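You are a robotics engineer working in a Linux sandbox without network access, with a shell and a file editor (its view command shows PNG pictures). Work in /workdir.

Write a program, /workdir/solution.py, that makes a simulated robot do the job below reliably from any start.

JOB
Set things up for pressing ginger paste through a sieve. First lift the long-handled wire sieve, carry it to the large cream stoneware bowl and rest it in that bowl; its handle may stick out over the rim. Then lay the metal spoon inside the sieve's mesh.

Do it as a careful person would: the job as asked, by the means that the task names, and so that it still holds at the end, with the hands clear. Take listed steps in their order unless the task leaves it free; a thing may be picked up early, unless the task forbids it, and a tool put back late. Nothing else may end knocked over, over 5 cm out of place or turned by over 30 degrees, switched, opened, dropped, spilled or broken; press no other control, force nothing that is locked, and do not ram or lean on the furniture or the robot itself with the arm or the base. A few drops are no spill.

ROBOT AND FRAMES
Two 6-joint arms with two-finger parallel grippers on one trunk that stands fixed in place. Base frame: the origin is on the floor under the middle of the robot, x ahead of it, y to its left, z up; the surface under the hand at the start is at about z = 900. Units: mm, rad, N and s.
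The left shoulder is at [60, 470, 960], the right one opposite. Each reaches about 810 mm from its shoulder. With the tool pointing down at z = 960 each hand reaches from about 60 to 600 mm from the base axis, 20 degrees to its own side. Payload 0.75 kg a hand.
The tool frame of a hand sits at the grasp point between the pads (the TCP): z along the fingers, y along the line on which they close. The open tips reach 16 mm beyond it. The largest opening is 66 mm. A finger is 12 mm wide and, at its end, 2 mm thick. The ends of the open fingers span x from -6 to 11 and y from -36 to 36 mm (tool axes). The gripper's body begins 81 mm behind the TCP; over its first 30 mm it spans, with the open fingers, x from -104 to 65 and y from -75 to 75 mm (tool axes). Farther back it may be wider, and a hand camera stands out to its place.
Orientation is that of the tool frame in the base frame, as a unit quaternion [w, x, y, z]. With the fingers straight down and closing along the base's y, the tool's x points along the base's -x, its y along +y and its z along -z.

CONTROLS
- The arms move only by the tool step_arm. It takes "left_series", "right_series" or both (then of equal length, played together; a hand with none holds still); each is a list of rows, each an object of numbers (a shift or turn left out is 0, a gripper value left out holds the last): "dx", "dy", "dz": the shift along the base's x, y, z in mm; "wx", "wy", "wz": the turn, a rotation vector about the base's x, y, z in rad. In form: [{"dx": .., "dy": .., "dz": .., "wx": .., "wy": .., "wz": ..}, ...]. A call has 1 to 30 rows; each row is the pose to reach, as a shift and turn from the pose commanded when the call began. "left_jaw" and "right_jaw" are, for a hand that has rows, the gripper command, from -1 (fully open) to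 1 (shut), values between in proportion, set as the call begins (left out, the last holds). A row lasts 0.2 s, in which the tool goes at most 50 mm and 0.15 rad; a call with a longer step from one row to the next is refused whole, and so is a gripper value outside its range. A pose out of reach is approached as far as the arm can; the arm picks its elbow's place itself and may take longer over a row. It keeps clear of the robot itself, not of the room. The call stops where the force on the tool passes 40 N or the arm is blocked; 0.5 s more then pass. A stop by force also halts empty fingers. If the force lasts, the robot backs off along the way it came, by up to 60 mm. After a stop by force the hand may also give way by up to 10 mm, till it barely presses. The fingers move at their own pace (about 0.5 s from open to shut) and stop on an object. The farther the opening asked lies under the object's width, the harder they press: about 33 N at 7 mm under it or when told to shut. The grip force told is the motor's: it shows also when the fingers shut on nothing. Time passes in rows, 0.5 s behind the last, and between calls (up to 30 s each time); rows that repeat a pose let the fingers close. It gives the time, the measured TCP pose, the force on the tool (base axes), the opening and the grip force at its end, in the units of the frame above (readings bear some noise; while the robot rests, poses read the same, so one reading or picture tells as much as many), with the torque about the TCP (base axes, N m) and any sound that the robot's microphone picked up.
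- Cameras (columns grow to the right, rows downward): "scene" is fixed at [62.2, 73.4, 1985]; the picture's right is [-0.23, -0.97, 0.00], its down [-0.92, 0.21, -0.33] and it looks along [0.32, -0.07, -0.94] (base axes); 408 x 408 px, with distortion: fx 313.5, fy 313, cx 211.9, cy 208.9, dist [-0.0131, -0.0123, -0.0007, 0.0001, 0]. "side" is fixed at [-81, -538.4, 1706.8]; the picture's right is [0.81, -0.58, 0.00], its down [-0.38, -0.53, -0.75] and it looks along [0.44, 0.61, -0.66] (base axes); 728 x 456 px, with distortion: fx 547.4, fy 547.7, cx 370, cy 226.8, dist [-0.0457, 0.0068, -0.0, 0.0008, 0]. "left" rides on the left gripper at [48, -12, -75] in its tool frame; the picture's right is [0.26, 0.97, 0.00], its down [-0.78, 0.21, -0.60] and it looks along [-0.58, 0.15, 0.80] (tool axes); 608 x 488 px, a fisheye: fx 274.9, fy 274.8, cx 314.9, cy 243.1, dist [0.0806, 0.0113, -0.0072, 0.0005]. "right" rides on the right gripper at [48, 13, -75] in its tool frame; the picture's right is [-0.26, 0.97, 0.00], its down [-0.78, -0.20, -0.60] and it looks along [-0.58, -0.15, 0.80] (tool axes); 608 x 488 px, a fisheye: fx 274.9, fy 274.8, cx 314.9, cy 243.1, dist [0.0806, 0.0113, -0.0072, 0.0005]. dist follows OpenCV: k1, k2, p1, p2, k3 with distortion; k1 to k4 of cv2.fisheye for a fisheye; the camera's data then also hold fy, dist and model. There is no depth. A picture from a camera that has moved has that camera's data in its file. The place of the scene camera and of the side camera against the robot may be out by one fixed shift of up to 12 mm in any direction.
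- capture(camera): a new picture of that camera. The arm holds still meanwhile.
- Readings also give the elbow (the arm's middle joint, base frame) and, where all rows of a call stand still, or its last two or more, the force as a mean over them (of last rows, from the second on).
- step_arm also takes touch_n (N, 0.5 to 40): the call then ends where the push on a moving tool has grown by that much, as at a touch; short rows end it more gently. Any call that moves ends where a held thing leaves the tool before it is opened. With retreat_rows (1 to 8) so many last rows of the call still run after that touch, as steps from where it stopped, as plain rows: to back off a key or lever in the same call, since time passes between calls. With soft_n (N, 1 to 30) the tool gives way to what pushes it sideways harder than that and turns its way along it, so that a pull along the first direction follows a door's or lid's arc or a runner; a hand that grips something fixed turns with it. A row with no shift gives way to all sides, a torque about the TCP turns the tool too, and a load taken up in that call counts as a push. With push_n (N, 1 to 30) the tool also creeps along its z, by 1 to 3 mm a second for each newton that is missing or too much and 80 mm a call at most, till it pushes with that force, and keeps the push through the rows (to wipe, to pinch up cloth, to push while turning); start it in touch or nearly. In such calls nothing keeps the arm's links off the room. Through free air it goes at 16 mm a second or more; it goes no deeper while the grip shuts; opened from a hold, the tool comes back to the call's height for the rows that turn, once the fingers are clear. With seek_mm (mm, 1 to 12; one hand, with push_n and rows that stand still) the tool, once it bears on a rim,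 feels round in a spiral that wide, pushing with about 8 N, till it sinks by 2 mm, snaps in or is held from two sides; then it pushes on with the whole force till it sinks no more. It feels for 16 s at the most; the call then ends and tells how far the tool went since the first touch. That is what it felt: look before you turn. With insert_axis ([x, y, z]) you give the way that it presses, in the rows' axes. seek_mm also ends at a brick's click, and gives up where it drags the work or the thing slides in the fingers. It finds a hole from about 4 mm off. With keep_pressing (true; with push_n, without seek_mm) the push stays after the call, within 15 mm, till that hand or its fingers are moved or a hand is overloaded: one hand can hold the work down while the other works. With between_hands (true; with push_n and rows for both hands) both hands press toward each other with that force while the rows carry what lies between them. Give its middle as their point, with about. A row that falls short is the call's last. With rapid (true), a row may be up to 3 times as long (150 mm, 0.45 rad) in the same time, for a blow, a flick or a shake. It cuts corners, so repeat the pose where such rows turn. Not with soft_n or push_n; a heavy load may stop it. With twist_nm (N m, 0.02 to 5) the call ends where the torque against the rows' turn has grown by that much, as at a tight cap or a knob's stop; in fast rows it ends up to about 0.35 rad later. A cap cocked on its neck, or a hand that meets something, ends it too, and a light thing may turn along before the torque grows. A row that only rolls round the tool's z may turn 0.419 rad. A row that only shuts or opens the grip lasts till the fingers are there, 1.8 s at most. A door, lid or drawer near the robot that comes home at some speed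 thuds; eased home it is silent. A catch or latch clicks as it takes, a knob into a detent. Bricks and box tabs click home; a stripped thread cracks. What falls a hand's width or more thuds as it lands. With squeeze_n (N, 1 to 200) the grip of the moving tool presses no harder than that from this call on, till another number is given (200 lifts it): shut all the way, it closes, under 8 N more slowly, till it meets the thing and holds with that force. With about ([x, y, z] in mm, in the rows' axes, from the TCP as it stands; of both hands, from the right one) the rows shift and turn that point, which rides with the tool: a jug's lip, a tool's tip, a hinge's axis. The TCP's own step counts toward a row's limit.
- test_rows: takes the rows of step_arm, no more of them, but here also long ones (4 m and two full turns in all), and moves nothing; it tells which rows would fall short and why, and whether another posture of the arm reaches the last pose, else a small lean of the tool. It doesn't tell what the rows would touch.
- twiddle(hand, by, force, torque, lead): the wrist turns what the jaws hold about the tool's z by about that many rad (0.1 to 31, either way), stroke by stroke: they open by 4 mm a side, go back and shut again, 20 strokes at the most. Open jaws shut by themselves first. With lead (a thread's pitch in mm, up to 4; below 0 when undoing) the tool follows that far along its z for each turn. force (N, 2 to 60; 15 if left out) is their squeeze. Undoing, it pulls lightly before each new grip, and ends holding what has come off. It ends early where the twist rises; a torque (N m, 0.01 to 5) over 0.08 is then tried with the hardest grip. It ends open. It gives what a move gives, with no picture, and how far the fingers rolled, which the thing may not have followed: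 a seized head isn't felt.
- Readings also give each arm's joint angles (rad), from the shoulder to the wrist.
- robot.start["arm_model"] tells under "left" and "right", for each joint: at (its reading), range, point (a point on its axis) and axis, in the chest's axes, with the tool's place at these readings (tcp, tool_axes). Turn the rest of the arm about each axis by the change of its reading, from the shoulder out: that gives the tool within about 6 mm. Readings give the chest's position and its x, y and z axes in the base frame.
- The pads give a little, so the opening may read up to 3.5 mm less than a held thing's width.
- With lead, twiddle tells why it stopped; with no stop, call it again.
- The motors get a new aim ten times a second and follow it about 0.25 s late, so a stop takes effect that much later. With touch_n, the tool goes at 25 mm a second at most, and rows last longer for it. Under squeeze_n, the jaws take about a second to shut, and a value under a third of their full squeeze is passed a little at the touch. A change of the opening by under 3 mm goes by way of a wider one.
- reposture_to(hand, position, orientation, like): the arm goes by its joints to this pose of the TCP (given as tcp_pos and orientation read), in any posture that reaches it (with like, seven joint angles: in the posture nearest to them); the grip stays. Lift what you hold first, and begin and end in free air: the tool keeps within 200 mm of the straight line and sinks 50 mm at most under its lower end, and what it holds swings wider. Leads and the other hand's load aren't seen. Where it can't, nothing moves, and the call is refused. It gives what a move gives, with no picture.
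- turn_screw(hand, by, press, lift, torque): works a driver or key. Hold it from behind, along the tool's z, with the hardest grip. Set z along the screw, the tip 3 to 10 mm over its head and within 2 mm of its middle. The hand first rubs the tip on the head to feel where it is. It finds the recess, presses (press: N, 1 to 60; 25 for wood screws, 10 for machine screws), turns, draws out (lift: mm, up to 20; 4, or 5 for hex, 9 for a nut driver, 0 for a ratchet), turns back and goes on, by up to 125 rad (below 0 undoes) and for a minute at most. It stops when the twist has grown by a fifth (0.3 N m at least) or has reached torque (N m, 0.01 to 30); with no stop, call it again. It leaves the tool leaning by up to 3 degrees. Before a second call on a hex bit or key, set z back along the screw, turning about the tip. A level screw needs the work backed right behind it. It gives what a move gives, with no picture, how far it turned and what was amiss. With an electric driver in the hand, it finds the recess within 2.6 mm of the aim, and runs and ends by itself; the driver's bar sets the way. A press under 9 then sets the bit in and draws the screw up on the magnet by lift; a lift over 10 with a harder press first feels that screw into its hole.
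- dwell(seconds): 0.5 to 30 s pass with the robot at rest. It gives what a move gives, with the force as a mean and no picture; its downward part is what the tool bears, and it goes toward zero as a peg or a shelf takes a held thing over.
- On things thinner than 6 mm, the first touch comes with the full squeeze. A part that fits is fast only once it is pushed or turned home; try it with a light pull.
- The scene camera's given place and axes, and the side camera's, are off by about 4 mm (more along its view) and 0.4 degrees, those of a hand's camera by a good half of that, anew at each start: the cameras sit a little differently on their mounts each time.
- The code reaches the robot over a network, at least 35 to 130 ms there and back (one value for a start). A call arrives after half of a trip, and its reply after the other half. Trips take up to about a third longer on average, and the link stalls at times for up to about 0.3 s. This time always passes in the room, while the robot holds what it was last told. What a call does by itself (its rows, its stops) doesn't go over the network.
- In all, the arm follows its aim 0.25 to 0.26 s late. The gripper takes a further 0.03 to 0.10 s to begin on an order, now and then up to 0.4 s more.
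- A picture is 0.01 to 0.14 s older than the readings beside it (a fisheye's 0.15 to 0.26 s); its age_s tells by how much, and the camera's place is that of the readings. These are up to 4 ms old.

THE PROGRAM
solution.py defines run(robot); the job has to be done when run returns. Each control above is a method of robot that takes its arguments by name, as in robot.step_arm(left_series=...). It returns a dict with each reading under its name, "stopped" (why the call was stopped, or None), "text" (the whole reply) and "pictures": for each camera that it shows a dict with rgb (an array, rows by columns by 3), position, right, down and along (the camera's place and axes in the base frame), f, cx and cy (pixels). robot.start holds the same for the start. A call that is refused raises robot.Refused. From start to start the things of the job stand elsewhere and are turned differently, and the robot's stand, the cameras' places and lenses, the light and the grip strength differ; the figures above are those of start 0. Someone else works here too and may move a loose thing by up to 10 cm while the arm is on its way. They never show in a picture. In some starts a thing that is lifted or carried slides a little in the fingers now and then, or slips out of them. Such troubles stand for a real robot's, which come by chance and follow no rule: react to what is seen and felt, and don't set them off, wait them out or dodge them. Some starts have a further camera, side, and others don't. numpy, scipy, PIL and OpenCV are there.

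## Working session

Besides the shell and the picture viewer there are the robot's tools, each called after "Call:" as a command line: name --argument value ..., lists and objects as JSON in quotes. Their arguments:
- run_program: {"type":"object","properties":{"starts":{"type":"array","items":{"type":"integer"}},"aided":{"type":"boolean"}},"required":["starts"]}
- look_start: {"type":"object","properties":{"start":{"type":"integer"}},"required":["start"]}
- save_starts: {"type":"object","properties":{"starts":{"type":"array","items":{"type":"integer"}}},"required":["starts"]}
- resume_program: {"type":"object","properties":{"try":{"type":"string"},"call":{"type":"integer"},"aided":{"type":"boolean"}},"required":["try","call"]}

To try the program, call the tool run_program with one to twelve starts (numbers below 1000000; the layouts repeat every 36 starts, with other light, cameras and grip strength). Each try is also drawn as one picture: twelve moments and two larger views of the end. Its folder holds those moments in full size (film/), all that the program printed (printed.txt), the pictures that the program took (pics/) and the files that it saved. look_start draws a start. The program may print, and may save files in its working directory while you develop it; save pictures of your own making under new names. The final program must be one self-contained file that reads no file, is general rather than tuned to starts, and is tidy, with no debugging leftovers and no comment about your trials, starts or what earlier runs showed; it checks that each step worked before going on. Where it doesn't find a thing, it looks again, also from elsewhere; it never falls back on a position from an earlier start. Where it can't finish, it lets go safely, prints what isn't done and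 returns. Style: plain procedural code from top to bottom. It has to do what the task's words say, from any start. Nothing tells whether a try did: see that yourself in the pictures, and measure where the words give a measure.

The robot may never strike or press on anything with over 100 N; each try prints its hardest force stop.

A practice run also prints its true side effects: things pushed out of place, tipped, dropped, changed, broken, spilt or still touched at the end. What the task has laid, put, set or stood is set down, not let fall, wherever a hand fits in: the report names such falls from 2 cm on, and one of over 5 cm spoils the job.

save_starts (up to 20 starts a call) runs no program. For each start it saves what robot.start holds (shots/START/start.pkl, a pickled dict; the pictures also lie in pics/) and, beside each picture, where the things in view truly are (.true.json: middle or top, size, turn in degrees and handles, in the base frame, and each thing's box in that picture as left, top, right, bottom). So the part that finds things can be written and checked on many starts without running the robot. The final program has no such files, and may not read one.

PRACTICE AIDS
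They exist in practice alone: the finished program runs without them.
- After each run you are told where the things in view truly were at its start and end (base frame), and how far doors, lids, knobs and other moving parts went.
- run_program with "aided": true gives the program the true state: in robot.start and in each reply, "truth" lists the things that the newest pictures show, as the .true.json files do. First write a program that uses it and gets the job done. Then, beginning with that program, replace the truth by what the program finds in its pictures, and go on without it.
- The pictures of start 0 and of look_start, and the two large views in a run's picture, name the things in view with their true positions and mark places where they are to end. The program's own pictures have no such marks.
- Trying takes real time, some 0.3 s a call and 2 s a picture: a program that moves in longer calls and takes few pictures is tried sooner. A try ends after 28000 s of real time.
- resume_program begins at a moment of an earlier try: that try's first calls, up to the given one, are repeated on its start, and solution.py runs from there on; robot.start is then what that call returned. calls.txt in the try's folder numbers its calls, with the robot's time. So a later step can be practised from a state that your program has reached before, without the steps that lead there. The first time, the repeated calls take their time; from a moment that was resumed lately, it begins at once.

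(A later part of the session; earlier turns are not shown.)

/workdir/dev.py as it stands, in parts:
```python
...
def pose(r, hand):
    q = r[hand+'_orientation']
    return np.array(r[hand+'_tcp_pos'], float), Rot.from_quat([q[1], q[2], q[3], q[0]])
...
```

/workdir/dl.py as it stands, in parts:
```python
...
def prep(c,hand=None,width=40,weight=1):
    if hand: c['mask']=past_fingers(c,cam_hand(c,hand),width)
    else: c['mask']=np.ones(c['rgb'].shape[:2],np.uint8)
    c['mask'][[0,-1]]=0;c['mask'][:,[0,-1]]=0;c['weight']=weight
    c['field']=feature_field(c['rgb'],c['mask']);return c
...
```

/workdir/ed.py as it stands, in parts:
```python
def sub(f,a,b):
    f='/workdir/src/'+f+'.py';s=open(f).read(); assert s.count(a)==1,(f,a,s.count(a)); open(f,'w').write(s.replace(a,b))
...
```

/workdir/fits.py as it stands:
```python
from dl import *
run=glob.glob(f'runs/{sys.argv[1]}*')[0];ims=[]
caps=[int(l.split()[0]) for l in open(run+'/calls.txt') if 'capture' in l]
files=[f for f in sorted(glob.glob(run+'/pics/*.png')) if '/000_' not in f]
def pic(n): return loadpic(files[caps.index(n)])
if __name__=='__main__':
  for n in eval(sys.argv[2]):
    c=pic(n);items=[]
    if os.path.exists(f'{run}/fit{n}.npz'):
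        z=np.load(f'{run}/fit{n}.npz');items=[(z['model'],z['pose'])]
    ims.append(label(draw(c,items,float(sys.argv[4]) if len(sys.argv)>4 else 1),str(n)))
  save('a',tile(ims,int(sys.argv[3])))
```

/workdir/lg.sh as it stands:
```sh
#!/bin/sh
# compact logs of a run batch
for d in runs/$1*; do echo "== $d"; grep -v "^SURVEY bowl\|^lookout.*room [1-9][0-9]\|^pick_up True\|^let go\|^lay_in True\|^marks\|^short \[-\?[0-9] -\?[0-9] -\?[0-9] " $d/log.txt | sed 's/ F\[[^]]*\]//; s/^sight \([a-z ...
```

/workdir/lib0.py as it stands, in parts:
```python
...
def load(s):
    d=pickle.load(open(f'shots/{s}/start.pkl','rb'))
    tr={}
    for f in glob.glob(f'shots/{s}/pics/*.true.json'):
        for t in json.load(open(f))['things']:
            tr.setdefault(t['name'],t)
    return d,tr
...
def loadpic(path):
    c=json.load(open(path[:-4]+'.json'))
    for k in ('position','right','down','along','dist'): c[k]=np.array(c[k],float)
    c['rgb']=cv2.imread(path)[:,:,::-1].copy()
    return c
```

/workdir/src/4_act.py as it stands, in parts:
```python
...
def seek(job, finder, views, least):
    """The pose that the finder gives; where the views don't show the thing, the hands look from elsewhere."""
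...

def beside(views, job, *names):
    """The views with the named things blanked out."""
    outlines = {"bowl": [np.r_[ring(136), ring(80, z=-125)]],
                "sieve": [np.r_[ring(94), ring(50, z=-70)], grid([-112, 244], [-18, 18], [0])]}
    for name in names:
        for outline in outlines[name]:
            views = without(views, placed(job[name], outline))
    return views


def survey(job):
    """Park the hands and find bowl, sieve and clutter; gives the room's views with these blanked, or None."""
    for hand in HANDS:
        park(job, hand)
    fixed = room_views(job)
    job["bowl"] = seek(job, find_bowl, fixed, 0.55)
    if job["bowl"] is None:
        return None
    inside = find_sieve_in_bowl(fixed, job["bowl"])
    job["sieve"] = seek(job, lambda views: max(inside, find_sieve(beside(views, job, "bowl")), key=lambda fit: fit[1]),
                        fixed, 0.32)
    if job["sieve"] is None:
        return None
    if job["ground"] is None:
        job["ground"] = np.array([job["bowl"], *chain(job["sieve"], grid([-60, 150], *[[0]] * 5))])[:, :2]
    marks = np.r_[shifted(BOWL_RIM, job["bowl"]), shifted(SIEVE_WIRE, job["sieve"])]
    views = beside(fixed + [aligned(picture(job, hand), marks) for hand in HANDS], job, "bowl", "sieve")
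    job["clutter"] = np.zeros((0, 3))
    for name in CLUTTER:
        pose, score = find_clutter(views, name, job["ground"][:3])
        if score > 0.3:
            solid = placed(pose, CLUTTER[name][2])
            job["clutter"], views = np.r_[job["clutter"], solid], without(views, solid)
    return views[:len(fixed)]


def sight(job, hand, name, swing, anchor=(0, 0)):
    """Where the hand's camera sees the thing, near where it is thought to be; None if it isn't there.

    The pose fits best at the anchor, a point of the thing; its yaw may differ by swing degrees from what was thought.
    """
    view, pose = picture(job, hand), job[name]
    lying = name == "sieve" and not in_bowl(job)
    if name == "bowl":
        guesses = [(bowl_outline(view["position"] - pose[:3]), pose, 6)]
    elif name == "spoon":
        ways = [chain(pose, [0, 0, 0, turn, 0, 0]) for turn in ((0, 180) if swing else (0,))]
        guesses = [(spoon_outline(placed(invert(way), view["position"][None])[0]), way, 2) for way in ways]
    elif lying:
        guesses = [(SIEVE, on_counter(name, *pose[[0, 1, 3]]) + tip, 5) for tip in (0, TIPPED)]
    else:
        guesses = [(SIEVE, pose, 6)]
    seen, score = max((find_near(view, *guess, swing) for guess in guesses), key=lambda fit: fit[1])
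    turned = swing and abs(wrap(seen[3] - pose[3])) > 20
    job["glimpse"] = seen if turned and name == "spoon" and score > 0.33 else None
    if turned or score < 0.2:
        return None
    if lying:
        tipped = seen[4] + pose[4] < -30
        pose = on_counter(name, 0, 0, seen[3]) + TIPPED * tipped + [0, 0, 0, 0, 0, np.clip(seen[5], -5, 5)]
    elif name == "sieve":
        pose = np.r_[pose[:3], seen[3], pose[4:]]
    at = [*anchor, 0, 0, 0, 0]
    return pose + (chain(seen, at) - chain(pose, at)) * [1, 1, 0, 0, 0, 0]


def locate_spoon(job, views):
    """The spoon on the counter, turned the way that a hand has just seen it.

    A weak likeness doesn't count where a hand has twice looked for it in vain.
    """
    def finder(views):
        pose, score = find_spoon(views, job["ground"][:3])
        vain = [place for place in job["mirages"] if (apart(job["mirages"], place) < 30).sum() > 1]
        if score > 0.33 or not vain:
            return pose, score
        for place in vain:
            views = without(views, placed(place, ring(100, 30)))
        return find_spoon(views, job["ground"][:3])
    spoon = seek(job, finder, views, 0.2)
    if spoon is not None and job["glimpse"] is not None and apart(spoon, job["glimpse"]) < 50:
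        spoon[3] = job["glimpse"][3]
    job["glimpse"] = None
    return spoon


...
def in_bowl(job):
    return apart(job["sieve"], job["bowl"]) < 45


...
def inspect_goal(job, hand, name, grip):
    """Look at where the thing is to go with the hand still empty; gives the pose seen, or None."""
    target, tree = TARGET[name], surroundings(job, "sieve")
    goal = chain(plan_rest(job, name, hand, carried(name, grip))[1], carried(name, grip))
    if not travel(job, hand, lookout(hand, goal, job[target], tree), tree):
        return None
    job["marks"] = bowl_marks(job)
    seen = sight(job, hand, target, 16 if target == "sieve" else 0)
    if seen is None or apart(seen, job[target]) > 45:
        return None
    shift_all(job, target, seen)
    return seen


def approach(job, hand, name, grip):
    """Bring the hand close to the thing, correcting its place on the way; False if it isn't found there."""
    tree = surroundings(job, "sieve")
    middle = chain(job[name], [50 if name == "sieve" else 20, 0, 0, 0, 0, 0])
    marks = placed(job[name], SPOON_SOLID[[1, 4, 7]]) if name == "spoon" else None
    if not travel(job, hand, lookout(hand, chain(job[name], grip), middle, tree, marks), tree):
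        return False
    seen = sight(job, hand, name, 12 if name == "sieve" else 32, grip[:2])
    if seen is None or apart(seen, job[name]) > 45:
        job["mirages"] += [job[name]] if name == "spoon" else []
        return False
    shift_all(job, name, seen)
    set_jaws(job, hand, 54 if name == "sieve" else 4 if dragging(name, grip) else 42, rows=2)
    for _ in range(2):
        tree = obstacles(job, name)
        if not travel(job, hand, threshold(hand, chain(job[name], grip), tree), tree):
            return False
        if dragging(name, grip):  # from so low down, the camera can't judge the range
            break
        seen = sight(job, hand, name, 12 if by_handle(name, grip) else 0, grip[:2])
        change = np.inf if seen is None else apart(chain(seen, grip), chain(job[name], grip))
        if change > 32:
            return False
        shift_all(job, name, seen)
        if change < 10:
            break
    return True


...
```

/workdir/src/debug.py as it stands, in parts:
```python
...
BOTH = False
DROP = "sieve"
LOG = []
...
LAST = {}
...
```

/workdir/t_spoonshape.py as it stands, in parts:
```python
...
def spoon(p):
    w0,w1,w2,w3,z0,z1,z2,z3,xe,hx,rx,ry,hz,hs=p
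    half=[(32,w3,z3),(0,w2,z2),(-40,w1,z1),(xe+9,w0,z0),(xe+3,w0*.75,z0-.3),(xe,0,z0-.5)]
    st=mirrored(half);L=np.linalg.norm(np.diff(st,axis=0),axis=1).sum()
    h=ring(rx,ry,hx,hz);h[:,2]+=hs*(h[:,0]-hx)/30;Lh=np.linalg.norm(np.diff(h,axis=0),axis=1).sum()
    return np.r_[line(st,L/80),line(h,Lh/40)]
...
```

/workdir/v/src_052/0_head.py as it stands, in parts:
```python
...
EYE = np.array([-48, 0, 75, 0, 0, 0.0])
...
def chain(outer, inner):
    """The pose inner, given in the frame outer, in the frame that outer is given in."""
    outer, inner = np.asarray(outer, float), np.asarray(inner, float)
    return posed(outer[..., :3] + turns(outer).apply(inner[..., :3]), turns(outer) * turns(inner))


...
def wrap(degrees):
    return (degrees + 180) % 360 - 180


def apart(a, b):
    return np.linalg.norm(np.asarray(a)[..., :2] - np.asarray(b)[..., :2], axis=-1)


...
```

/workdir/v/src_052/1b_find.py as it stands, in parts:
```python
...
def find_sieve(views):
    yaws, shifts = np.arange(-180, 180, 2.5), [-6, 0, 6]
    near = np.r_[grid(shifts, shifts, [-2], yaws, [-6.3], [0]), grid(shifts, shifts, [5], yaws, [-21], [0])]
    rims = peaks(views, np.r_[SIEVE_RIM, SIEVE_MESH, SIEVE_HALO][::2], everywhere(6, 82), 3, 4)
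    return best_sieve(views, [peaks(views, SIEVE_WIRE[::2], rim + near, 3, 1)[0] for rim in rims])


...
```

```bash
cd /workdir; cat src/1_vision.py src/1b_find.py; ls runs/058_start2045/pics | head -30
```

```text
# Seeing

def line(corners, step, weight=1.0):
    """Model rows (point, direction, edge weight, texture weight) along a polyline."""
    corners = np.asarray(corners, float)
    along = np.r_[0, np.cumsum(np.linalg.norm(np.diff(corners, axis=0), axis=1))]
    count = max(2, round(along[-1] / step))
    at = (np.arange(count) + 0.5) * along[-1] / count
    here, ahead = (np.stack([np.interp(s, along, c) for c in corners.T], 1) for s in (at, at + 0.5))
    return np.c_[here, 2 * (ahead - here), np.full(count, weight), np.zeros(count)]


def spots(points, weight):
    """Model rows for places that look busy (positive weight) or calm (negative weight)."""
    return np.c_[np.asarray(points, float), np.tile([1, 0, 0, 0, weight], (len(points), 1))]


def mirrored(half):
    half = np.array(half, float)
    return np.r_[half, half[-2::-1] * [1, -1, 1]]


def shifted(model, pose):
    return np.c_[placed(pose, model), turns(pose).apply(model[:, 3:6]), model[:, 6:]]


def project(cam, points):
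    """Pixel columns and rows of points in the base frame."""
    axes = np.array([cam["right"], cam["down"], cam["along"]], np.float32)
    local = (np.asarray(points, np.float32) - np.asarray(cam["position"], np.float32)) @ axes.T
    x, y, z = local[..., 0], local[..., 1], local[..., 2]
    k = [float(v) for v in cam["dist"]]
    if cam["model"] == "fisheye":
        r = np.hypot(x, y) + 1e-6
        t = np.minimum(np.arctan2(r, z), 1.7)
        s = t * t
        gain = t * (1 + s * (k[0] + s * (k[1] + s * (k[2] + s * k[3])))) / r
    else:
        z = np.maximum(z, 1.0)
        s = np.minimum((x * x + y * y) / (z * z), 1.5)
        gain = (1 + s * (k[0] + s * k[1])) / z
    return cam["f"] * x * gain + cam["cx"], cam["fy"] * y * gain + cam["cy"]


def past_fingers(cam, pose, width):
    """Mask of the part of a hand camera's picture that shows the room."""
    rows, columns = np.indices(cam["rgb"].shape[:2]) - np.array([cam["cy"], cam["cx"]])[:, None, None]
    mask = ((np.hypot(columns, rows) < 1.2 * cam["f"]) & (rows < 0.55 * cam["f"])).astype(np.uint8)
    for side in (-1, 1):
        finger = np.r_[grid([-7, 7], [0, 3], [-17]), grid([-15, 10], [0, 24], [20]), grid([-30, 20], [0, 60], [60])]
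        blot(cam, mask, placed(pose, (finger + [0, width / 2, 0]) * [1, side, 1]))
    return cv2.erode(mask, np.ones((11, 11)))


def blot(cam, image, points):
    """Blank the outline of the points in an image of that camera."""
    cv2.fillConvexPoly(image, cv2.convexHull(np.stack(project(cam, points), 1).astype(np.int32)), (0, 0, 0, 0))


def feature_field(rgb, mask):
    """Per pixel: two channels for the direction of a crisp edge, one for how busy it is, one for the mask."""
    rgb = cv2.GaussianBlur(rgb.astype(np.float32), (0, 0), 0.7)
    rgb = rgb - cv2.GaussianBlur(rgb, (0, 0), 2.5)
    gx = cv2.Sobel(rgb, cv2.CV_32F, 1, 0, scale=1 / 8)
    gy = cv2.Sobel(rgb, cv2.CV_32F, 0, 1, scale=1 / 8)
    xx, yy, xy = (gx * gx).mean(2), (gy * gy).mean(2), (gx * gy).mean(2)
    total = xx + yy + max(4.0, 9 * np.percentile((xx + yy)[mask > 0], 40))
    return (np.dstack([yy - xx, -2 * xy, xx + yy, total]) * (mask / total)[..., None]).astype(np.float32)


def tinted(view, low, high):
    """The view with a colour range (hue, saturation, value) in place of busyness."""
    field = view["field"].copy()
    inside = cv2.inRange(cv2.cvtColor(view["rgb"], cv2.COLOR_RGB2HSV), low, high) > 0
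    field[..., 2] = np.where(inside, 1, -0.5) * field[..., 3]
    return dict(view, field=field)


def thin_only(view):
    """The view with the borders between large light and dark areas turned into shapeless clutter."""
    pixels = view["f"] / np.linalg.norm(view["position"] - [500, 0, COUNTER])
    shade = np.log(cv2.medianBlur(view["rgb"], 2 * int(20 * pixels) + 1).mean(2) + 10)
    steep = pixels * np.hypot(*np.gradient(cv2.GaussianBlur(shade, (0, 0), 9 * pixels))) > 0.014
    return dict(view, field=np.where(steep[..., None], view["field"][..., 3:] * np.float32([0, 0, 1, 1]), view["field"]))


def without(views, points):
    views = [dict(view, field=view["field"].copy()) for view in views]
    for view in views:
        blot(view, view["field"], points)
    return views


def scores(views, model, poses, blur):
    """How well the model matches at each pose, summed over the views; blur is in mm."""
    total = np.zeros(len(poses))
    for view in views:
        sigma = blur * view["f"] / np.linalg.norm(view["position"] - placed(poses[len(poses) // 2], model).mean(0))
        field = cv2.GaussianBlur(view["field"], (0, 0), max(0.6, sigma))
        for part in np.array_split(np.arange(len(poses)), 1 + len(poses) * len(model) // 200000):
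            turn = turns(poses[part]).as_matrix().astype(np.float32).transpose(0, 2, 1)
            points = model[:, :3].astype(np.float32) @ turn + poses[part, None, :3].astype(np.float32)
            u, v = project(view, points)
            du, dv = project(view, points + model[:, 3:6].astype(np.float32) @ turn)
            du, dv = du - u, dv - v
            seen = cv2.remap(field, u, v, cv2.INTER_LINEAR)
            along = (seen[..., 0] * (du * du - dv * dv) + seen[..., 1] * 2 * du * dv) / (du * du + dv * dv + 1e-9)
            total[part] += view["weight"] * np.maximum(along @ model[:, 6] + seen[..., 2] @ model[:, 7], 0)
    return total / np.maximum(model[:, 6:], 0).sum()


def refine(views, model, pose, spread, blurs, trust=None):
    """The best matching pose near the given one, and its score; trust is a pose and its likely errors."""
    mean, spread = np.array(pose, float), np.array(spread, float)
    cov = np.diag(spread ** 2)
    for blur in blurs:
        cov = cov + np.diag((0.08 * blur * spread) ** 2)
        for _ in range(6):
            poses = RNG.multivariate_normal(mean, cov, 250)
            value = scores(views, model, poses, blur)
            if trust is not None:
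                value = value / max(value.max(), 0.01) - 0.01 * (((poses - trust[0]) / trust[1]) ** 2).sum(1)
            best = poses[np.argsort(-value)[:25]]
            cov = 0.3 * cov + 0.7 * (best - mean).T @ (best - mean) / len(best)
            mean = best.mean(0)
    return mean, scores(views, model, mean[None], blurs[-1])[0]


def peaks(views, model, poses, blur, count):
    """The best matching poses, some way apart."""
    found = []
    for pose in poses[np.argsort(-scores(views, model, poses, blur))[:3000]]:
        if len(found) < count and all(apart(pose, other) > 25 for other in found):
            found.append(pose)
    return found


def aligned(view, model):
    """The view of a hand's camera, turned so that it agrees with a model of known things in the base frame."""
    model = shifted(model, np.r_[-view["position"], 0, 0, 0])
    angles = np.arange(-7.5, 8, 1.5)
    start = peaks([view], model[::2], grid(*view["position"][:, None], angles, angles, angles), 4, 1)[0]
    back = turns(refine([view], model, start, [0, 0, 0, 1, 1, 1], (3, 2))[0]).inv()
    return dict(view, **{axis: back.apply(view[axis]) for axis in ("right", "down", "along")})


# What things look like

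def drum(foot, top, height, base=0):
    """Model of an upright round thing: rims, sides and the colour inside."""
    low, high = ring(foot, z=base, count=16)[1:], ring(top, z=height, count=16)[1:]
    inside = np.linspace(low, high, 4)[:, ::2].reshape(-1, 3) * [0.7, 0.7, 1]
    sides = [line(ends, 40, 0.5) for ends in zip(low, high)]
    return np.vstack([line(ring(foot, z=base), 14), line(ring(top, z=height), 14), *sides, spots(inside, 0.7)])


def column(radius, top, x=0.0):
    """Points on the side and top of an upright cylinder."""
    side = [ring(radius, x=x, z=z, count=int(radius / 1.5)) for z in np.arange(top, 0, -12)]
    return np.vstack(side + [ring(r, x=x, z=top, count=int(r / 1.5) + 1) for r in np.arange(0, radius, 12)])


def box(x, y, z):
    return np.c_[[x, x, -x, -x, x], [-y, y, y, -y, -y], [z] * 5]


YELLOW = (20, 130, 80), (32, 255, 255)
CLUTTER = {  # colour range, model, solid shape, span of the turns to try
    "reamer": (YELLOW, np.r_[line(ring(61, z=125), 10), spots(np.r_[ring(50, z=125, count=16), ring(25, z=120, count=8)], 1),
                             spots([(66, 0, 125)], 2), line([(70, 0, 115), (98, 0, 105)], 6)],
               np.r_[column(66, 132), column(25, 158), column(18, 122, 82)], 360),
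    "jar": (YELLOW, drum(37, 35, 128), column(44, 132), 1),
    "bottle": (((88, 55, 30), (112, 255, 190)), drum(29, 29, 140), np.r_[column(40, 170), column(30, 205)], 1),
    "tub": (((0, 0, 130), (180, 70, 255)), drum(72, 89, 207), np.r_[column(94, 208), column(112, 208)[:75]], 1),
    "pan": (((0, 0, 0), (180, 255, 75)),
            np.r_[line(box(122, 65, 68), 14), spots(box(105, 48, 68), 2), spots(box(45, 48, 68), 2),
                  spots(np.r_[box(145, 45, 68), box(90, 88, 68), box(30, 88, 68)], -1.5)],
            grid(np.linspace(-122, 122, 21), np.linspace(-65, 65, 12), [40, 68]), 180),
}
BOWL_RIM = line(ring(127), 10)
SIEVE_RIM = line(ring(88, z=-1), 8)
SIEVE_MESH = spots(np.r_[ring(68, z=-25, count=13)[1:], ring(42, z=-55, count=9)[1:]], 1)
SIEVE_WIRE = np.r_[SIEVE_RIM, line(mirrored([(86, 20, 0), (120, 9.3, 0), (226, 12.2, 0), (234, 9, 0), (238, 0, 0)]), 4.5),
                   line(mirrored([(-88, 16, 0), (-100, 16, 0), (-106, 10, 0), (-106, 0, 0)]), 8)]
SIEVE = np.r_[SIEVE_WIRE, SIEVE_MESH]
SIEVE_HALO = spots(ring(112, count=18)[1:], -1)
SIEVE_CLEAR = np.r_[np.delete(SIEVE_HALO, [8, 17], 0), spots(grid(np.arange(140, 241, 20), [-32, 32], [0]), -1)]
SPOON_GLINTS = spots(np.r_[ring(20, 11, 63, 6, 9)[1:], [(56, 0, 2), (70, 0, 2)]], 1)
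SPOON_HEAD = np.r_[line(ring(31, 19.5, 63, 13), 7), SPOON_GLINTS]
SPOON_STEM = line(mirrored([(33, 2.8, 14), (22, 2.5, 16), (-8, 3.3, 11.5), (-38, 5, 5.5), (-60, 6, 2), (-86, 6, 1.5),
                            (-94, 0, 2)]), 6)
SPOON_CLEAR = spots(np.r_[np.delete(ring(44, 32, 63, 0, 14)[1:], [5, 6, 7], 0), grid(np.arange(-90, 21, 18), [-17, 17], [0]),
                          grid([-108, -116, -124, -132], [0], [0])], -1.5)
SPOON = np.r_[SPOON_HEAD, SPOON_STEM, SPOON_CLEAR]


def bowl_outline(eye):
    """Model of the bowl seen from nearby: all round, the rim or the collar's lower edge, whichever stands out."""
    edges = np.array([line(ring(r, z=z), r / 13) for r, z in ((128, -2), (126, -26))])
    sight_lines = (edges[..., :2] - eye[:2]) / (eye[2] - edges[..., 2:3])
    return edges[(sight_lines * edges[0, :, :2]).sum(-1).argmax(0), np.arange(edges.shape[1])]


def spoon_outline(eye):
    """Model of the spoon seen from nearby, where the belly of its head shows under the rim."""
    belly = np.vstack([ring(31 * size, 19.5 * size, 63, 13 * size ** 2, 36) for size in np.arange(1, 0, -0.1)])
    sight_lines = (belly[:, :2] - eye[:2]) / (eye[2] - belly[:, 2:])
    edge = belly[cv2.convexHull(sight_lines.astype(np.float32), returnPoints=False)[:, 0]]
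    return np.r_[line(np.r_[edge, edge[:1]], 6), SPOON_GLINTS, SPOON_STEM, SPOON_CLEAR]


# Finding things in the whole room

def everywhere(step, z, yaws=(0,), ground=None):
    """Poses on the counter: all within reach, or those round the given places and not in front of them."""
    poses = grid(np.arange(200, 900, step), np.arange(-700, 600, step), [COUNTER + z], yaws, [0], [0])
    if ground is None:
        return poses[np.minimum(*(apart(poses, SHOULDER[hand]) for hand in HANDS)) < 800]
    return poses[(apart(poses[:, None], ground).min(1) < 390) & (poses[:, 0] > ground[:, 0].min() - 70)]


def best_fit(views, model, starts, spread):
    return max((refine(views, model, start, spread, (2, 1)) for start in starts), key=lambda fit: fit[1])


def find_bowl(views):
    return best_fit(views, BOWL_RIM, peaks(views, BOWL_RIM[::2], everywhere(6, 125), 3, 3), [4, 4, 0, 0, 0, 0])


def best_sieve(views, starts):
    """Clutter passes for mesh and handle, so a whole rim with calm round it counts most."""
    fits = np.array([refine(views, SIEVE, start, [4, 4, 0, 2, 0, 0], (2, 1))[0] for start in starts])
    value = scores(views, np.vstack([SIEVE_WIRE, *[SIEVE_RIM, SIEVE_CLEAR] * 3]), fits, 1) / len(views)
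    return fits[value.argmax()], value.max()


def find_sieve(views):
    yaws, shifts = np.arange(-180, 180, 2.5), [-6, 0, 6]
    near = np.r_[grid(shifts, shifts, [-2], yaws, [-6.3], [0]), grid(shifts, shifts, [5], yaws, [-21], [0])]
    rims = peaks(views, np.r_[SIEVE_RIM, SIEVE_MESH, SIEVE_HALO][::2], everywhere(6, 82), 3, 4)
    return best_sieve(views, [peaks(views, SIEVE_WIRE[::2], rim + near, 3, 1)[0] for rim in rims])


def find_sieve_in_bowl(views, bowl):
    shifts = np.arange(-24, 25, 6)
    near = grid(shifts, shifts, [-30], np.arange(-180, 180, 2.5), [15.5], [0])
    pose, score = best_sieve(views, peaks(views, SIEVE_WIRE[::2], bowl * [1, 1, 1, 0, 0, 0] + near, 3, 2))
    return pose, score + 0.07  # the bowl's own rim leaves less calm round it


def find_spoon(views, ground):
    """Head and stem must both be there, as a long edge passes for a stem and any clutter for a head."""
    views = [thin_only(view) for view in views]
    blob = np.r_[spots(np.r_[ring(14, z=8, count=8)[1:], [(0, 0, 5)]], 1), spots(ring(42, count=12)[1:], -0.6)]
    near = chain(grid(*[np.arange(-12, 13, 4)] * 2, [0], np.arange(-180, 180, 4), [0], [0]), [-63, 0, 0, 0, 0, 0])
    heads = peaks(views, blob, everywhere(5, 0, ground=ground), 3, 20)
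    starts = [peaks(views, SPOON[::2], head + near, 3, 1)[0] for head in heads]
    starts = np.array(starts)[np.argsort(-spoon_likeness(views, np.array(starts)))[:4]]
    fits = np.array([refine(views, SPOON, start, [4, 4, 0, 3, 0, 0], (2, 1))[0] for start in starts])
    value = spoon_likeness(views, fits)
    return fits[value.argmax()], value.max()


def spoon_likeness(views, poses):
    clear = SPOON_CLEAR * [1, 1, 1, 1, 1, 1, 1, 0.5]
    head, stem = (scores(views, np.r_[part, clear], poses, 1.5) for part in (SPOON_HEAD, SPOON_STEM))
    return np.sqrt(head * stem)


def spoon_across(sieve, side, slope, skew):
    """Poses of the spoon with its head in the mesh and its stem on the rim, at that side of the sieve."""
    zero = 0 * side
    on_rim = np.c_[86 * np.cos(np.radians(side)), 86 * np.sin(np.radians(side)), zero, side + 180 + skew, -slope, zero]
    return chain(sieve, chain(on_rim, np.c_[96 - 1.75 * slope, zero, zero, zero, zero, zero]))


def find_spoon_in_sieve(view, sieve):
    """Only what shows within the rim counts; an empty mesh has no long straight edges."""
    outside = np.ones(view["field"].shape, np.float32)
    blot(view, outside, placed(sieve, ring(76)))
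    views = [dict(view, field=view["field"] * (1 - outside))]
    poses = spoon_across(sieve, *grid(np.arange(-180, 180, 2), np.arange(6, 43, 6), np.arange(-20, 21, 5)).T)
    model = SPOON_STEM[SPOON_STEM[:, 0] > -45]
    return max((refine(views, model, start, [1, 1, 1, 1, 1, 0], (2, 1), (start, [6, 6, 6, 6, 6, 1]))
                for start in peaks(views, model, poses, 2, 3)), key=lambda fit: fit[1])


def find_clutter(views, name, ground):
    colour, model, _, span = CLUTTER[name]
    views = [tinted(view, *colour) for view in views]
    starts = peaks(views, model[::2], everywhere(10, 0, np.arange(0, span % 360 + 1, 15), ground), 5, 3)
    near = grid([-6, 0, 6], [-6, 0, 6], [0], np.arange(0, span, 7.5), [0], [0])
    starts = [peaks(views, model, start + near, 3, 1)[0] for start in starts]
    return best_fit(views, model, starts, [4, 4, 0, span > 1, 0, 0])


def edge_on(view, poses):
    """Seen from so low an angle, a flat model would match any line."""
    eye = turns(poses).inv().apply(view["position"] - poses[..., :3])
    return eye[..., 2] < 0.25 * np.linalg.norm(eye, axis=-1)


def find_near(view, model, guess, leeway, swing):
    """Pose and score of a thing in a hand's picture: about where it was guessed, or else a little way off."""
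    fits = [(guess, 0)]
    for reach, step, turn in sorted({(24, 4, 0), (24, 4, swing), (108, 6, swing)}):
        shifts = np.arange(-reach, reach + 1, step)
        near = grid(shifts, shifts, [0], np.arange(-turn, turn + 1, 4), [0], [0])
        near = guess + near[(apart(near, [0, 0]) <= reach) & ~edge_on(view, guess + near)]
        for start in peaks([view], model[::3], near, 4, 2) if len(near) else ():
            trust = start, [25, 25, leeway, 3 + swing, 3.5, 3.5]
            pose, score = refine([view], model, start, [4, 4, 4, 2, 2, 2], (3, 2, 1), trust)
            as_guessed = apart(pose, guess) < 30 and abs(pose[3] - guess[3]) < 18
            fits.append((pose, score * (0 if edge_on(view, pose) else 1 if as_guessed else 0.8)))
    return max(fits, key=lambda fit: fit[1])
000_left.json
000_left.png
000_right.json
000_right.png
000_scene.json
000_scene.png
000_side.json
000_side.png
006_scene.json
006_scene.png
007_side.json
007_side.png
008_right.json
008_right.png
009_left.json
009_left.png
013_scene.json
013_scene.png
014_side.json
014_side.png
015_right.json
015_right.png
019_right.json
019_right.png
026_right.json
026_right.png
030_scene.json
030_scene.png
031_side.json
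031_side.png
```

```bash
cd /workdir; python -c "
import cv2,numpy as np
d='runs/058_start2045/pics/'
a=cv2.imread(d+'030_scene.png');b=cv2.imread(d+'031_side.png')
a=cv2.resize(a[100:300,150:400],None,fx=3.2,fy=3.2,interpolation=cv2.INTER_CUBIC);b=cv2.resize(b[100:400,300:650],None,fx=640/300,fy=640/300,interpolation=cv2.INTER_CUBIC)
cv2.imwrite('v/a.png',np.hstack([a,b]))"; cat t_replay.py; cat t_sight.py
```

```text
from dl import *
exec(open('src/3_move.py').read()); exec(open('src/4_act.py').read())
R=sys.argv[1]
files=sorted(glob.glob(R+'/pics/*.png'))
nums=[(int(os.path.basename(f)[:3]),os.path.basename(f)[4:-4],f) for f in files if not os.path.basename(f).startswith('000')]
sets=[nums[i:i+4] for i in range(len(nums)-3) if [n[1] for n in nums[i:i+4]]==['scene','side','right','left'] and nums[i+3][0]==nums[i][0]+3]
job={"ground": None, "via": None, "carried": None,"idle force": {}, "mirages": [], "glimpse": None, "setbacks": Counter()}
park=lambda *a:None
def seek(job,finder,views,least):
    p,s=finder(views); print('   seek %.2f'%s,p); return p
np.set_printoptions(precision=0)
for st in sets[:int(sys.argv[2])]:
    P={n:f for _,n,f in st}
    picture=lambda job,n: prep(loadpic(P[n]),n if n in HANDS else None,66)
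    room_views=lambda job:[picture(job,'scene'),picture(job,'side')]
    print('==',st[0][0])
    views=survey(job)
    pose,score=find_spoon(views,job['ground'][:3]); job['spoon']=pose
    job["ground"] = np.r_[job["ground"], job["spoon"][None, :2]][:4]
    print('   spoon %.2f'%score,pose)
    if in_bowl(job): print('   PLAN',plan_move(job,'spoon'))
    import pickle; pickle.dump(job,open('/tmp/job%d.pkl'%st[0][0],'wb'))
from dl import *
exec(open('src/3_move.py').read()); exec(open('src/4_act.py').read())
from multiprocessing import Pool
np.set_printoptions(precision=0)
_fn=find_near; LAST=[]
def find_near(*a):
    r=_fn(*a); LAST.append(r); return r
def one(f):
    global picture
    d=np.load(f); n=int(os.path.basename(f)[3:-4]); name=str(d['name']); cam=str(d['cam']); R=os.path.dirname(f)
    if name!=sys.argv[2] or np.isnan(d['truth']).any(): return
    caps=[int(l.split()[0]) for l in open(R+'/calls.txt') if 'capture' in l]; eye=chain(d['hand'],EYE)[:3]
    files=[p for p in sorted(glob.glob(R+'/pics/*.png')) if '/000_' not in p]
    c=loadpic(files[caps.index(n)]) if n in caps else None
    if c is None or np.linalg.norm(c['position']-eye)>30: return
    view=prep(c,cam,float(d['width'])); picture=lambda job,h:view
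    job={name:d['guess'],'bowl':d['bowl']}; job.setdefault('sieve',d['bowl']); del LAST[:]
    sw={'sieve':16 if in_bowl(job) else 12,'spoon':32 if d['width']>60 else 0,'bowl':0}[name]
    r=sight(job,cam,name,sw); p,s=max(LAST,key=lambda t:t[1])
    old=wrap(d['pose']-d['truth']); new=wrap(p-d['truth'])
    flag=apart(old,new)>8 or abs(old[3]-new[3])>5 or r is None or apart(d['guess'],p)>30
    return '%s%s %d guess err %s old %s new %s %.2f %s'%('!' if flag else ' ',R[5:],n,wrap(d['guess']-d['truth'])[[0,1,3]],old,new,s,'None' if r is None else '')
F=sum((sorted(glob.glob('runs/%s*/fit*.npz'%r)) for r in sys.argv[1].split(',')),[])
O=[o for o in Pool(2).map(one,F) if o]
print(len(O),'fits'); print('\n'.join(o for o in O if o[0]=='!'))
```

View /workdir/v/a.png

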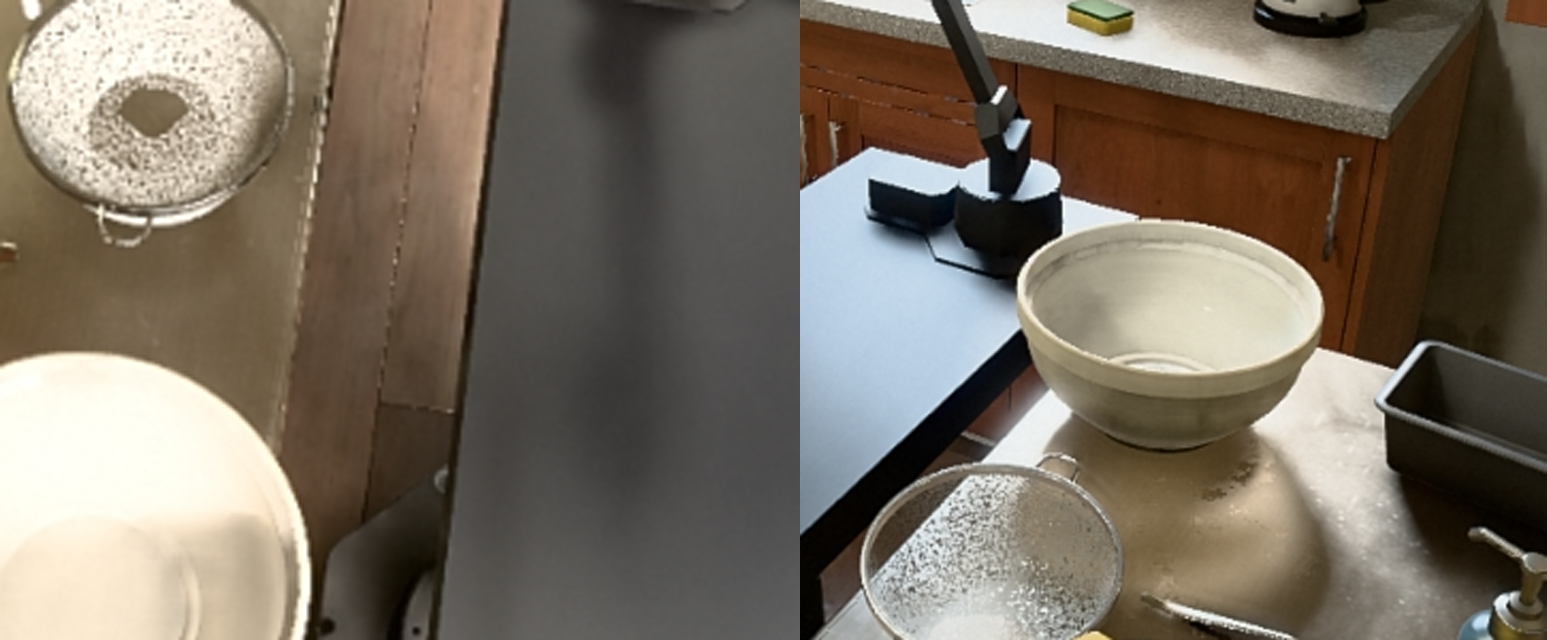

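```bash
cd /workdir; python -c "
import cv2,numpy as np
d='runs/058_start2045/pics/'
a=cv2.imread(d+'030_scene.png');b=cv2.imread(d+'031_side.png')
a=cv2.resize(a,(700,700),interpolation=cv2.INTER_CUBIC);b=cv2.resize(b,None,fx=700/b.shape[0],fy=700/b.shape[0],interpolation=cv2.INTER_CUBIC)
cv2.imwrite('v/a.png',np.hstack([a,b]))"
```

```text
(no output)
```

View /workdir/v/a.png

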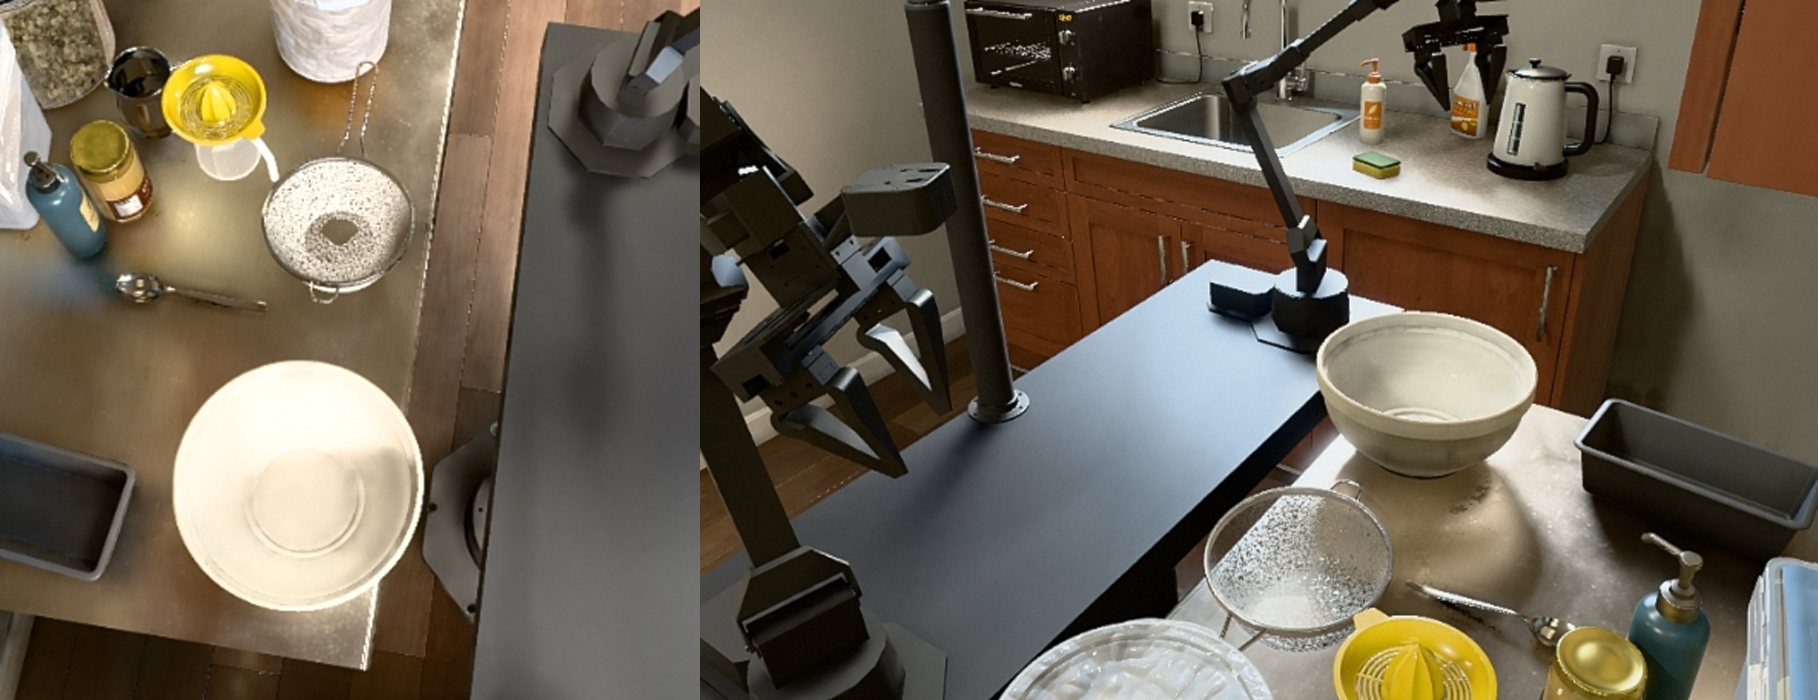

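```bash
cd /workdir; cat ed.py; cat > e_tmp.py <<'EOF'
from ed import *
sub('4_act','''    job["glimpse"] = seen if turned and name == "spoon" and score > 0.33 else None
''','''    job["glimpse"] = {name: seen} if turned and score > 0.33 else {}
''')
sub('4_act','''def locate_spoon(job, views):
    """The spoon on the counter, turned the way that a hand has just seen it.

    A weak likeness doesn't count where a hand has twice looked for it in vain.
    """
''','''def locate_spoon(job, views):
    """The spoon on the counter; a weak likeness doesn't count where a hand has twice looked for it in vain."""
''')
sub('4_act','''    spoon = seek(job, finder, views, 0.2)
    if spoon is not None and job["glimpse"] is not None and apart(spoon, job["glimpse"]) < 50:
        spoon[3] = job["glimpse"][3]
    job["glimpse"] = None
    return spoon
''','''    return as_glimpsed(job, "spoon", seek(job, finder, views, 0.2))
''')
sub('4_act','''def beside(views, job, *names):''','''def as_glimpsed(job, name, pose):
    """The pose from the room's cameras, turned the way that a hand has just seen the thing at that place."""
    seen = job["glimpse"].pop(name, None)
    if pose is not None and seen is not None and apart(pose, seen) < 50:
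        pose[3] = seen[3]
    return pose


def beside(views, job, *names):''')
sub('4_act','''    job["sieve"] = seek(job, lambda views: max(inside, find_sieve(beside(views, job, "bowl")), key=lambda fit: fit[1]),
                        fixed, 0.32)
''','''    sieve = seek(job, lambda views: max(inside, find_sieve(beside(views, job, "bowl")), key=lambda fit: fit[1]), fixed, 0.32)
    job["sieve"] = as_glimpsed(job, "sieve", sieve)
''')
sub('4_act','''"glimpse": None''','''"glimpse": {}''')
sub('4_act','''sight(job, hand, target, 16 if target == "sieve" else 0)''','''sight(job, hand, target, 180 if target == "sieve" else 0)''')
sub('4_act','''sight(job, hand, name, 12 if name == "sieve" else 32, grip[:2])''','''sight(job, hand, name, 180 if name == "sieve" else 32, grip[:2])''')
sub('debug','DROP = "sieve"','DROP = None')
EOF
python e_tmp.py
cat > t_sight2.py <<'EOF'
from dl import *
exec(open('src/3_move.py').read()); exec(open('src/4_act.py').read())
from multiprocessing import Pool
import time
np.set_printoptions(precision=0)
_fn=find_near; LAST=[]
def find_near(*a):
    r=_fn(*a); LAST.append(r); return r
def one(f):
    global picture
    d=np.load(f); n=int(os.path.basename(f)[3:-4]); name=str(d['name']); cam=str(d['cam']); R=os.path.dirname(f)
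    if name!='sieve' or np.isnan(d['truth']).any() or d['width']<60: return
    caps=[int(l.split()[0]) for l in open(R+'/calls.txt') if 'capture' in l]; eye=chain(d['hand'],EYE)[:3]
    files=[p for p in sorted(glob.glob(R+'/pics/*.png')) if '/000_' not in p]
    c=loadpic(files[caps.index(n)]) if n in caps else None
    if c is None or np.linalg.norm(c['position']-eye)>30: return
    view=prep(c,cam,float(d['width'])); picture=lambda job,h:view
    out=[]
    for off in eval(sys.argv[2]):
        job={name:d['guess']+[0,0,0,off,0,0],'bowl':d['bowl']}; del LAST[:]
        t=time.process_time(); r=sight(job,cam,name,180); t=time.process_time()-t; p,s=max(LAST,key=lambda t:t[1])
        new=wrap(p-d['truth'])
        flag=apart(new,[0,0])>22 or abs(new[3])>8 or (r is None and not job['glimpse'])
        out.append('%s%s %d %s off %d guess err %s new %s %.2f %s %.1fs'%('!' if flag else ' ',R[5:],n,'inb' if in_bowl(job) else 'lie',off,wrap(d['guess']-d['truth'])[[0,1,3]],new,s,'None' if r is None else '',t))
    return out
F=sum((sorted(glob.glob('runs/%s*/fit*.npz'%r)) for r in sys.argv[1].split(',')),[])
O=sum([o for o in Pool(2).map(one,F,1) if o],[])
print(len(O),'fits'); print('\n'.join(O[:4])); print('\n'.join(o for o in O if o[0]=='!'))
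for k in ('inb','lie'): print(k, np.round(np.percentile([float(o.split('] ')[-1].split()[0]) for o in O if k in o],[0,5,25,50,100]),2).tolist())
EOF
time OMP_NUM_THREADS=1 python t_sight2.py 058,057,051 "[0]"
```

```text
def sub(f,a,b):
    f='/workdir/src/'+f+'.py';s=open(f).read(); assert s.count(a)==1,(f,a,s.count(a)); open(f,'w').write(s.replace(a,b))
def cut(f,a,b,new):
    f='/workdir/src/'+f+'.py';s=open(f).read(); i=s.index(a); j=s.index(b,i) if b else len(s); open(f,'w').write(s[:i]+new+s[j:])
80 fits
 058_start2016 156 inb off 0 guess err [  7. -14.  -1.] new [  4. -11.  -4.  -2.  -1.  -3.] 0.30  1.7s
 058_start2016 17 lie off 0 guess err [-15.   8.  -0.] new [ 0. -3. -5.  3. -0. -1.] 0.37  3.1s
 058_start2016 45 lie off 0 guess err [  3. -13.  -3.] new [  3. -13.  -4.   4. -14.  -2.] 0.46  3.2s
 058_start2016 84 lie off 0 guess err [-21.   8.  -1.] new [ 1. -0. -7.  2. -1.  2.] 0.41  3.0s
!058_start2037 32 lie off 0 guess err [ 21. -12.  -0.] new [  5.  91.   0. 138.  -6.  -1.] 0.34 None 2.9s
!058_start2037 47 lie off 0 guess err [ 17. -16.   1.] new [  6.  86.  -2. 139.  -4.  -1.] 0.32 None 2.9s
!058_start2037 70 lie off 0 guess err [ 21. -11.  -0.] new [-18.  93.   1. 134.  -6.  -2.] 0.32 None 2.9s
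!051_start2044 48 lie off 0 guess err [-1.  4.  0.] new [-6. -7.  4.  8. -3.  1.] 0.63  2.6s
inb [0.29, 0.3, 0.34, 0.35, 0.5]
lie [0.23, 0.32, 0.42, 0.44, 0.65]
real	1m50.873s
user	3m36.703s
sys	0m0.420s
```

```bash
cd /workdir; ./lg.sh 058_start2037 | head -60; python fits.py 058_start2037 "[32,47,70]" 3 1
```

```text
== runs/058_start2037
SURVEY spoon 0.49 [6 -9 1 -0]
PLAN sieve cost 1.1 right [116 0 -7 180 22 0] via None
rest cost 0.3 [389 10 998 -175 28 0] hand [289 2 1039 5 16 -0]
  see bowl 0.57 err [18 -10 2 0 4 -3] pic 15
  see sieve 0.25 err [-74 87 0 -2 4 1] pic 18
SURVEY spoon 0.49 [6 -9 2 -0]
PLAN sieve cost 2.7 right [116 0 -7 180 22 0] via None
rest cost 0.3 [389 10 998 -175 28 0] hand [289 2 1039 5 16 -0]
  see bowl 0.57 err [18 -10 2 -1 3 -3] pic 29
  see sieve 0.24 err [-75 88 0 -2 3 1] pic 32
SURVEY spoon 0.49 [6 -9 2 -0]
PLAN sieve cost 4.2 right [116 0 -7 180 22 0] via None
rest cost 0.3 [389 10 998 -175 28 0] hand [289 2 1039 5 16 -0]
  see bowl 0.56 err [18 -10 1 1 3 -3] pic 44
  see sieve 0.27 err [-11 -14 0 2 -2 3] pic 47
  see sieve 0.38 err [-16 6 0 5 -4 -5] pic 54
route room -3 top 1189
SURVEY spoon 0.51 [6 -9 2 -0]
PLAN sieve cost 6.3 right [116 0 -7 180 22 0] via None
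rest cost 0.3 [389 10 998 -175 28 0] hand [289 2 1039 5 16 -0]
  see bowl 0.55 err [17 -9 2 -1 3 -3] pic 67
  see sieve 0.25 err [-9 -6 0 -0 -12 1] pic 70
  see sieve 0.36 err [-22 4 0 7 -2 -6] pic 77
route room 4 top 1189
  see sieve 0.31 err [-17 -4 0 5 -3 -4] pic 82
light t156 r [342 -336 959 94 28 4] w24.0 g10
light t163 r [341 -332 948 93 28 4] w21.6 g10
sq200 in hand [115 -6 -22 180 37 9] sieve [1007 -89 9 4] t168 r [341 -332 1003 93 28 4] w20.9 g32
rest cost 0.5 [402 8 998 -170 31 0] hand [302 -9 1039 10 9 -0]
SOUND heard: thud
DROPPED 0.0 t175 r [344 -331 1187 94 29 2] w0.0 g26 [361 -309 988 -90 -21 -0]
lay_in False t175 r [344 -331 1187 94 29 2] w0.0 g26
SURVEY spoon 0.49 [11 -9 2 -0]
PLAN sieve cost 14.5 right [-14 -81 -14 170 0 -18] via [369 -238 980 -103 -6 0]
  see sieve 0.39 err [-4 -8 -1 2 6 -5] pic 109
  see sieve 0.37 err [8 -3 -1 0 7 -4] pic 115
  see sieve 0.36 err [11 -4 -1 3 5 -2] pic 118
sq200 in hand [-8 -77 -15 -178 -1 -14] sieve [988 -99 -21 -3] t218 r [290 -299 981 83 20 -12] w3.3 g34
short [-1 -1 -10 -1 -1 2] of [290 -299 1016 83 20 -12]
route room -2 top 1174
touch True t232 r [292 -202 974 67 -1 -18] w3.1 g33 dz 8
short [-2 -2 10 0 2 -0] of [292 -203 1180 66 -1 -18]
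SURVEY spoon 0.49 [6 -9 2 -0]
PLAN sieve cost 1.1 right [116 0 -7 180 10 0] via None
rest cost 0.3 [389 10 998 -175 28 0] hand [289 2 1039 5 16 -0]
  see bowl 0.58 err [17 -9 2 -1 4 -3] pic 145
  see sieve 0.40 err [0 -14 0 1 5 -2] pic 148
  see sieve 0.36 err [-7 -5 0 4 -5 1] pic 153
light t280 r [289 -365 959 67 16 -2] w23.1 g10
light t287 r [289 -364 954 67 16 -2] w22.2 g10
sq200 in hand [117 4 -18 -175 38 -6] sieve [1005 -115 22 -2] t292 r [290 -365 1032 67 16 -2] w21.8 g32
rest cost 0.4 [402 8 998 -170 28 0] hand [302 -10 1038 10 15 -0]
short [-8 -19 1 -4 6 10] of [302 -10 1173 10 15 -0]
follow False 0.78 | 0.61 held [106 5 -7 -177 46 -8] pic 169
touch True t314 r [301 -7 1032 10 15 0] w22.2 g11 dz -6
SURVEY spoon 0.47 [14 -10 3 -0]
PLAN spoon cost 2.6 right [10 0 16 190 16 0] via None
rest cost 2.0 [383 23 980 -79 -12 0] hand [385 11 994 101 28 0]
  see sieve 0.48 err [6 -8 -19 -0 -1 2] pic 192
```

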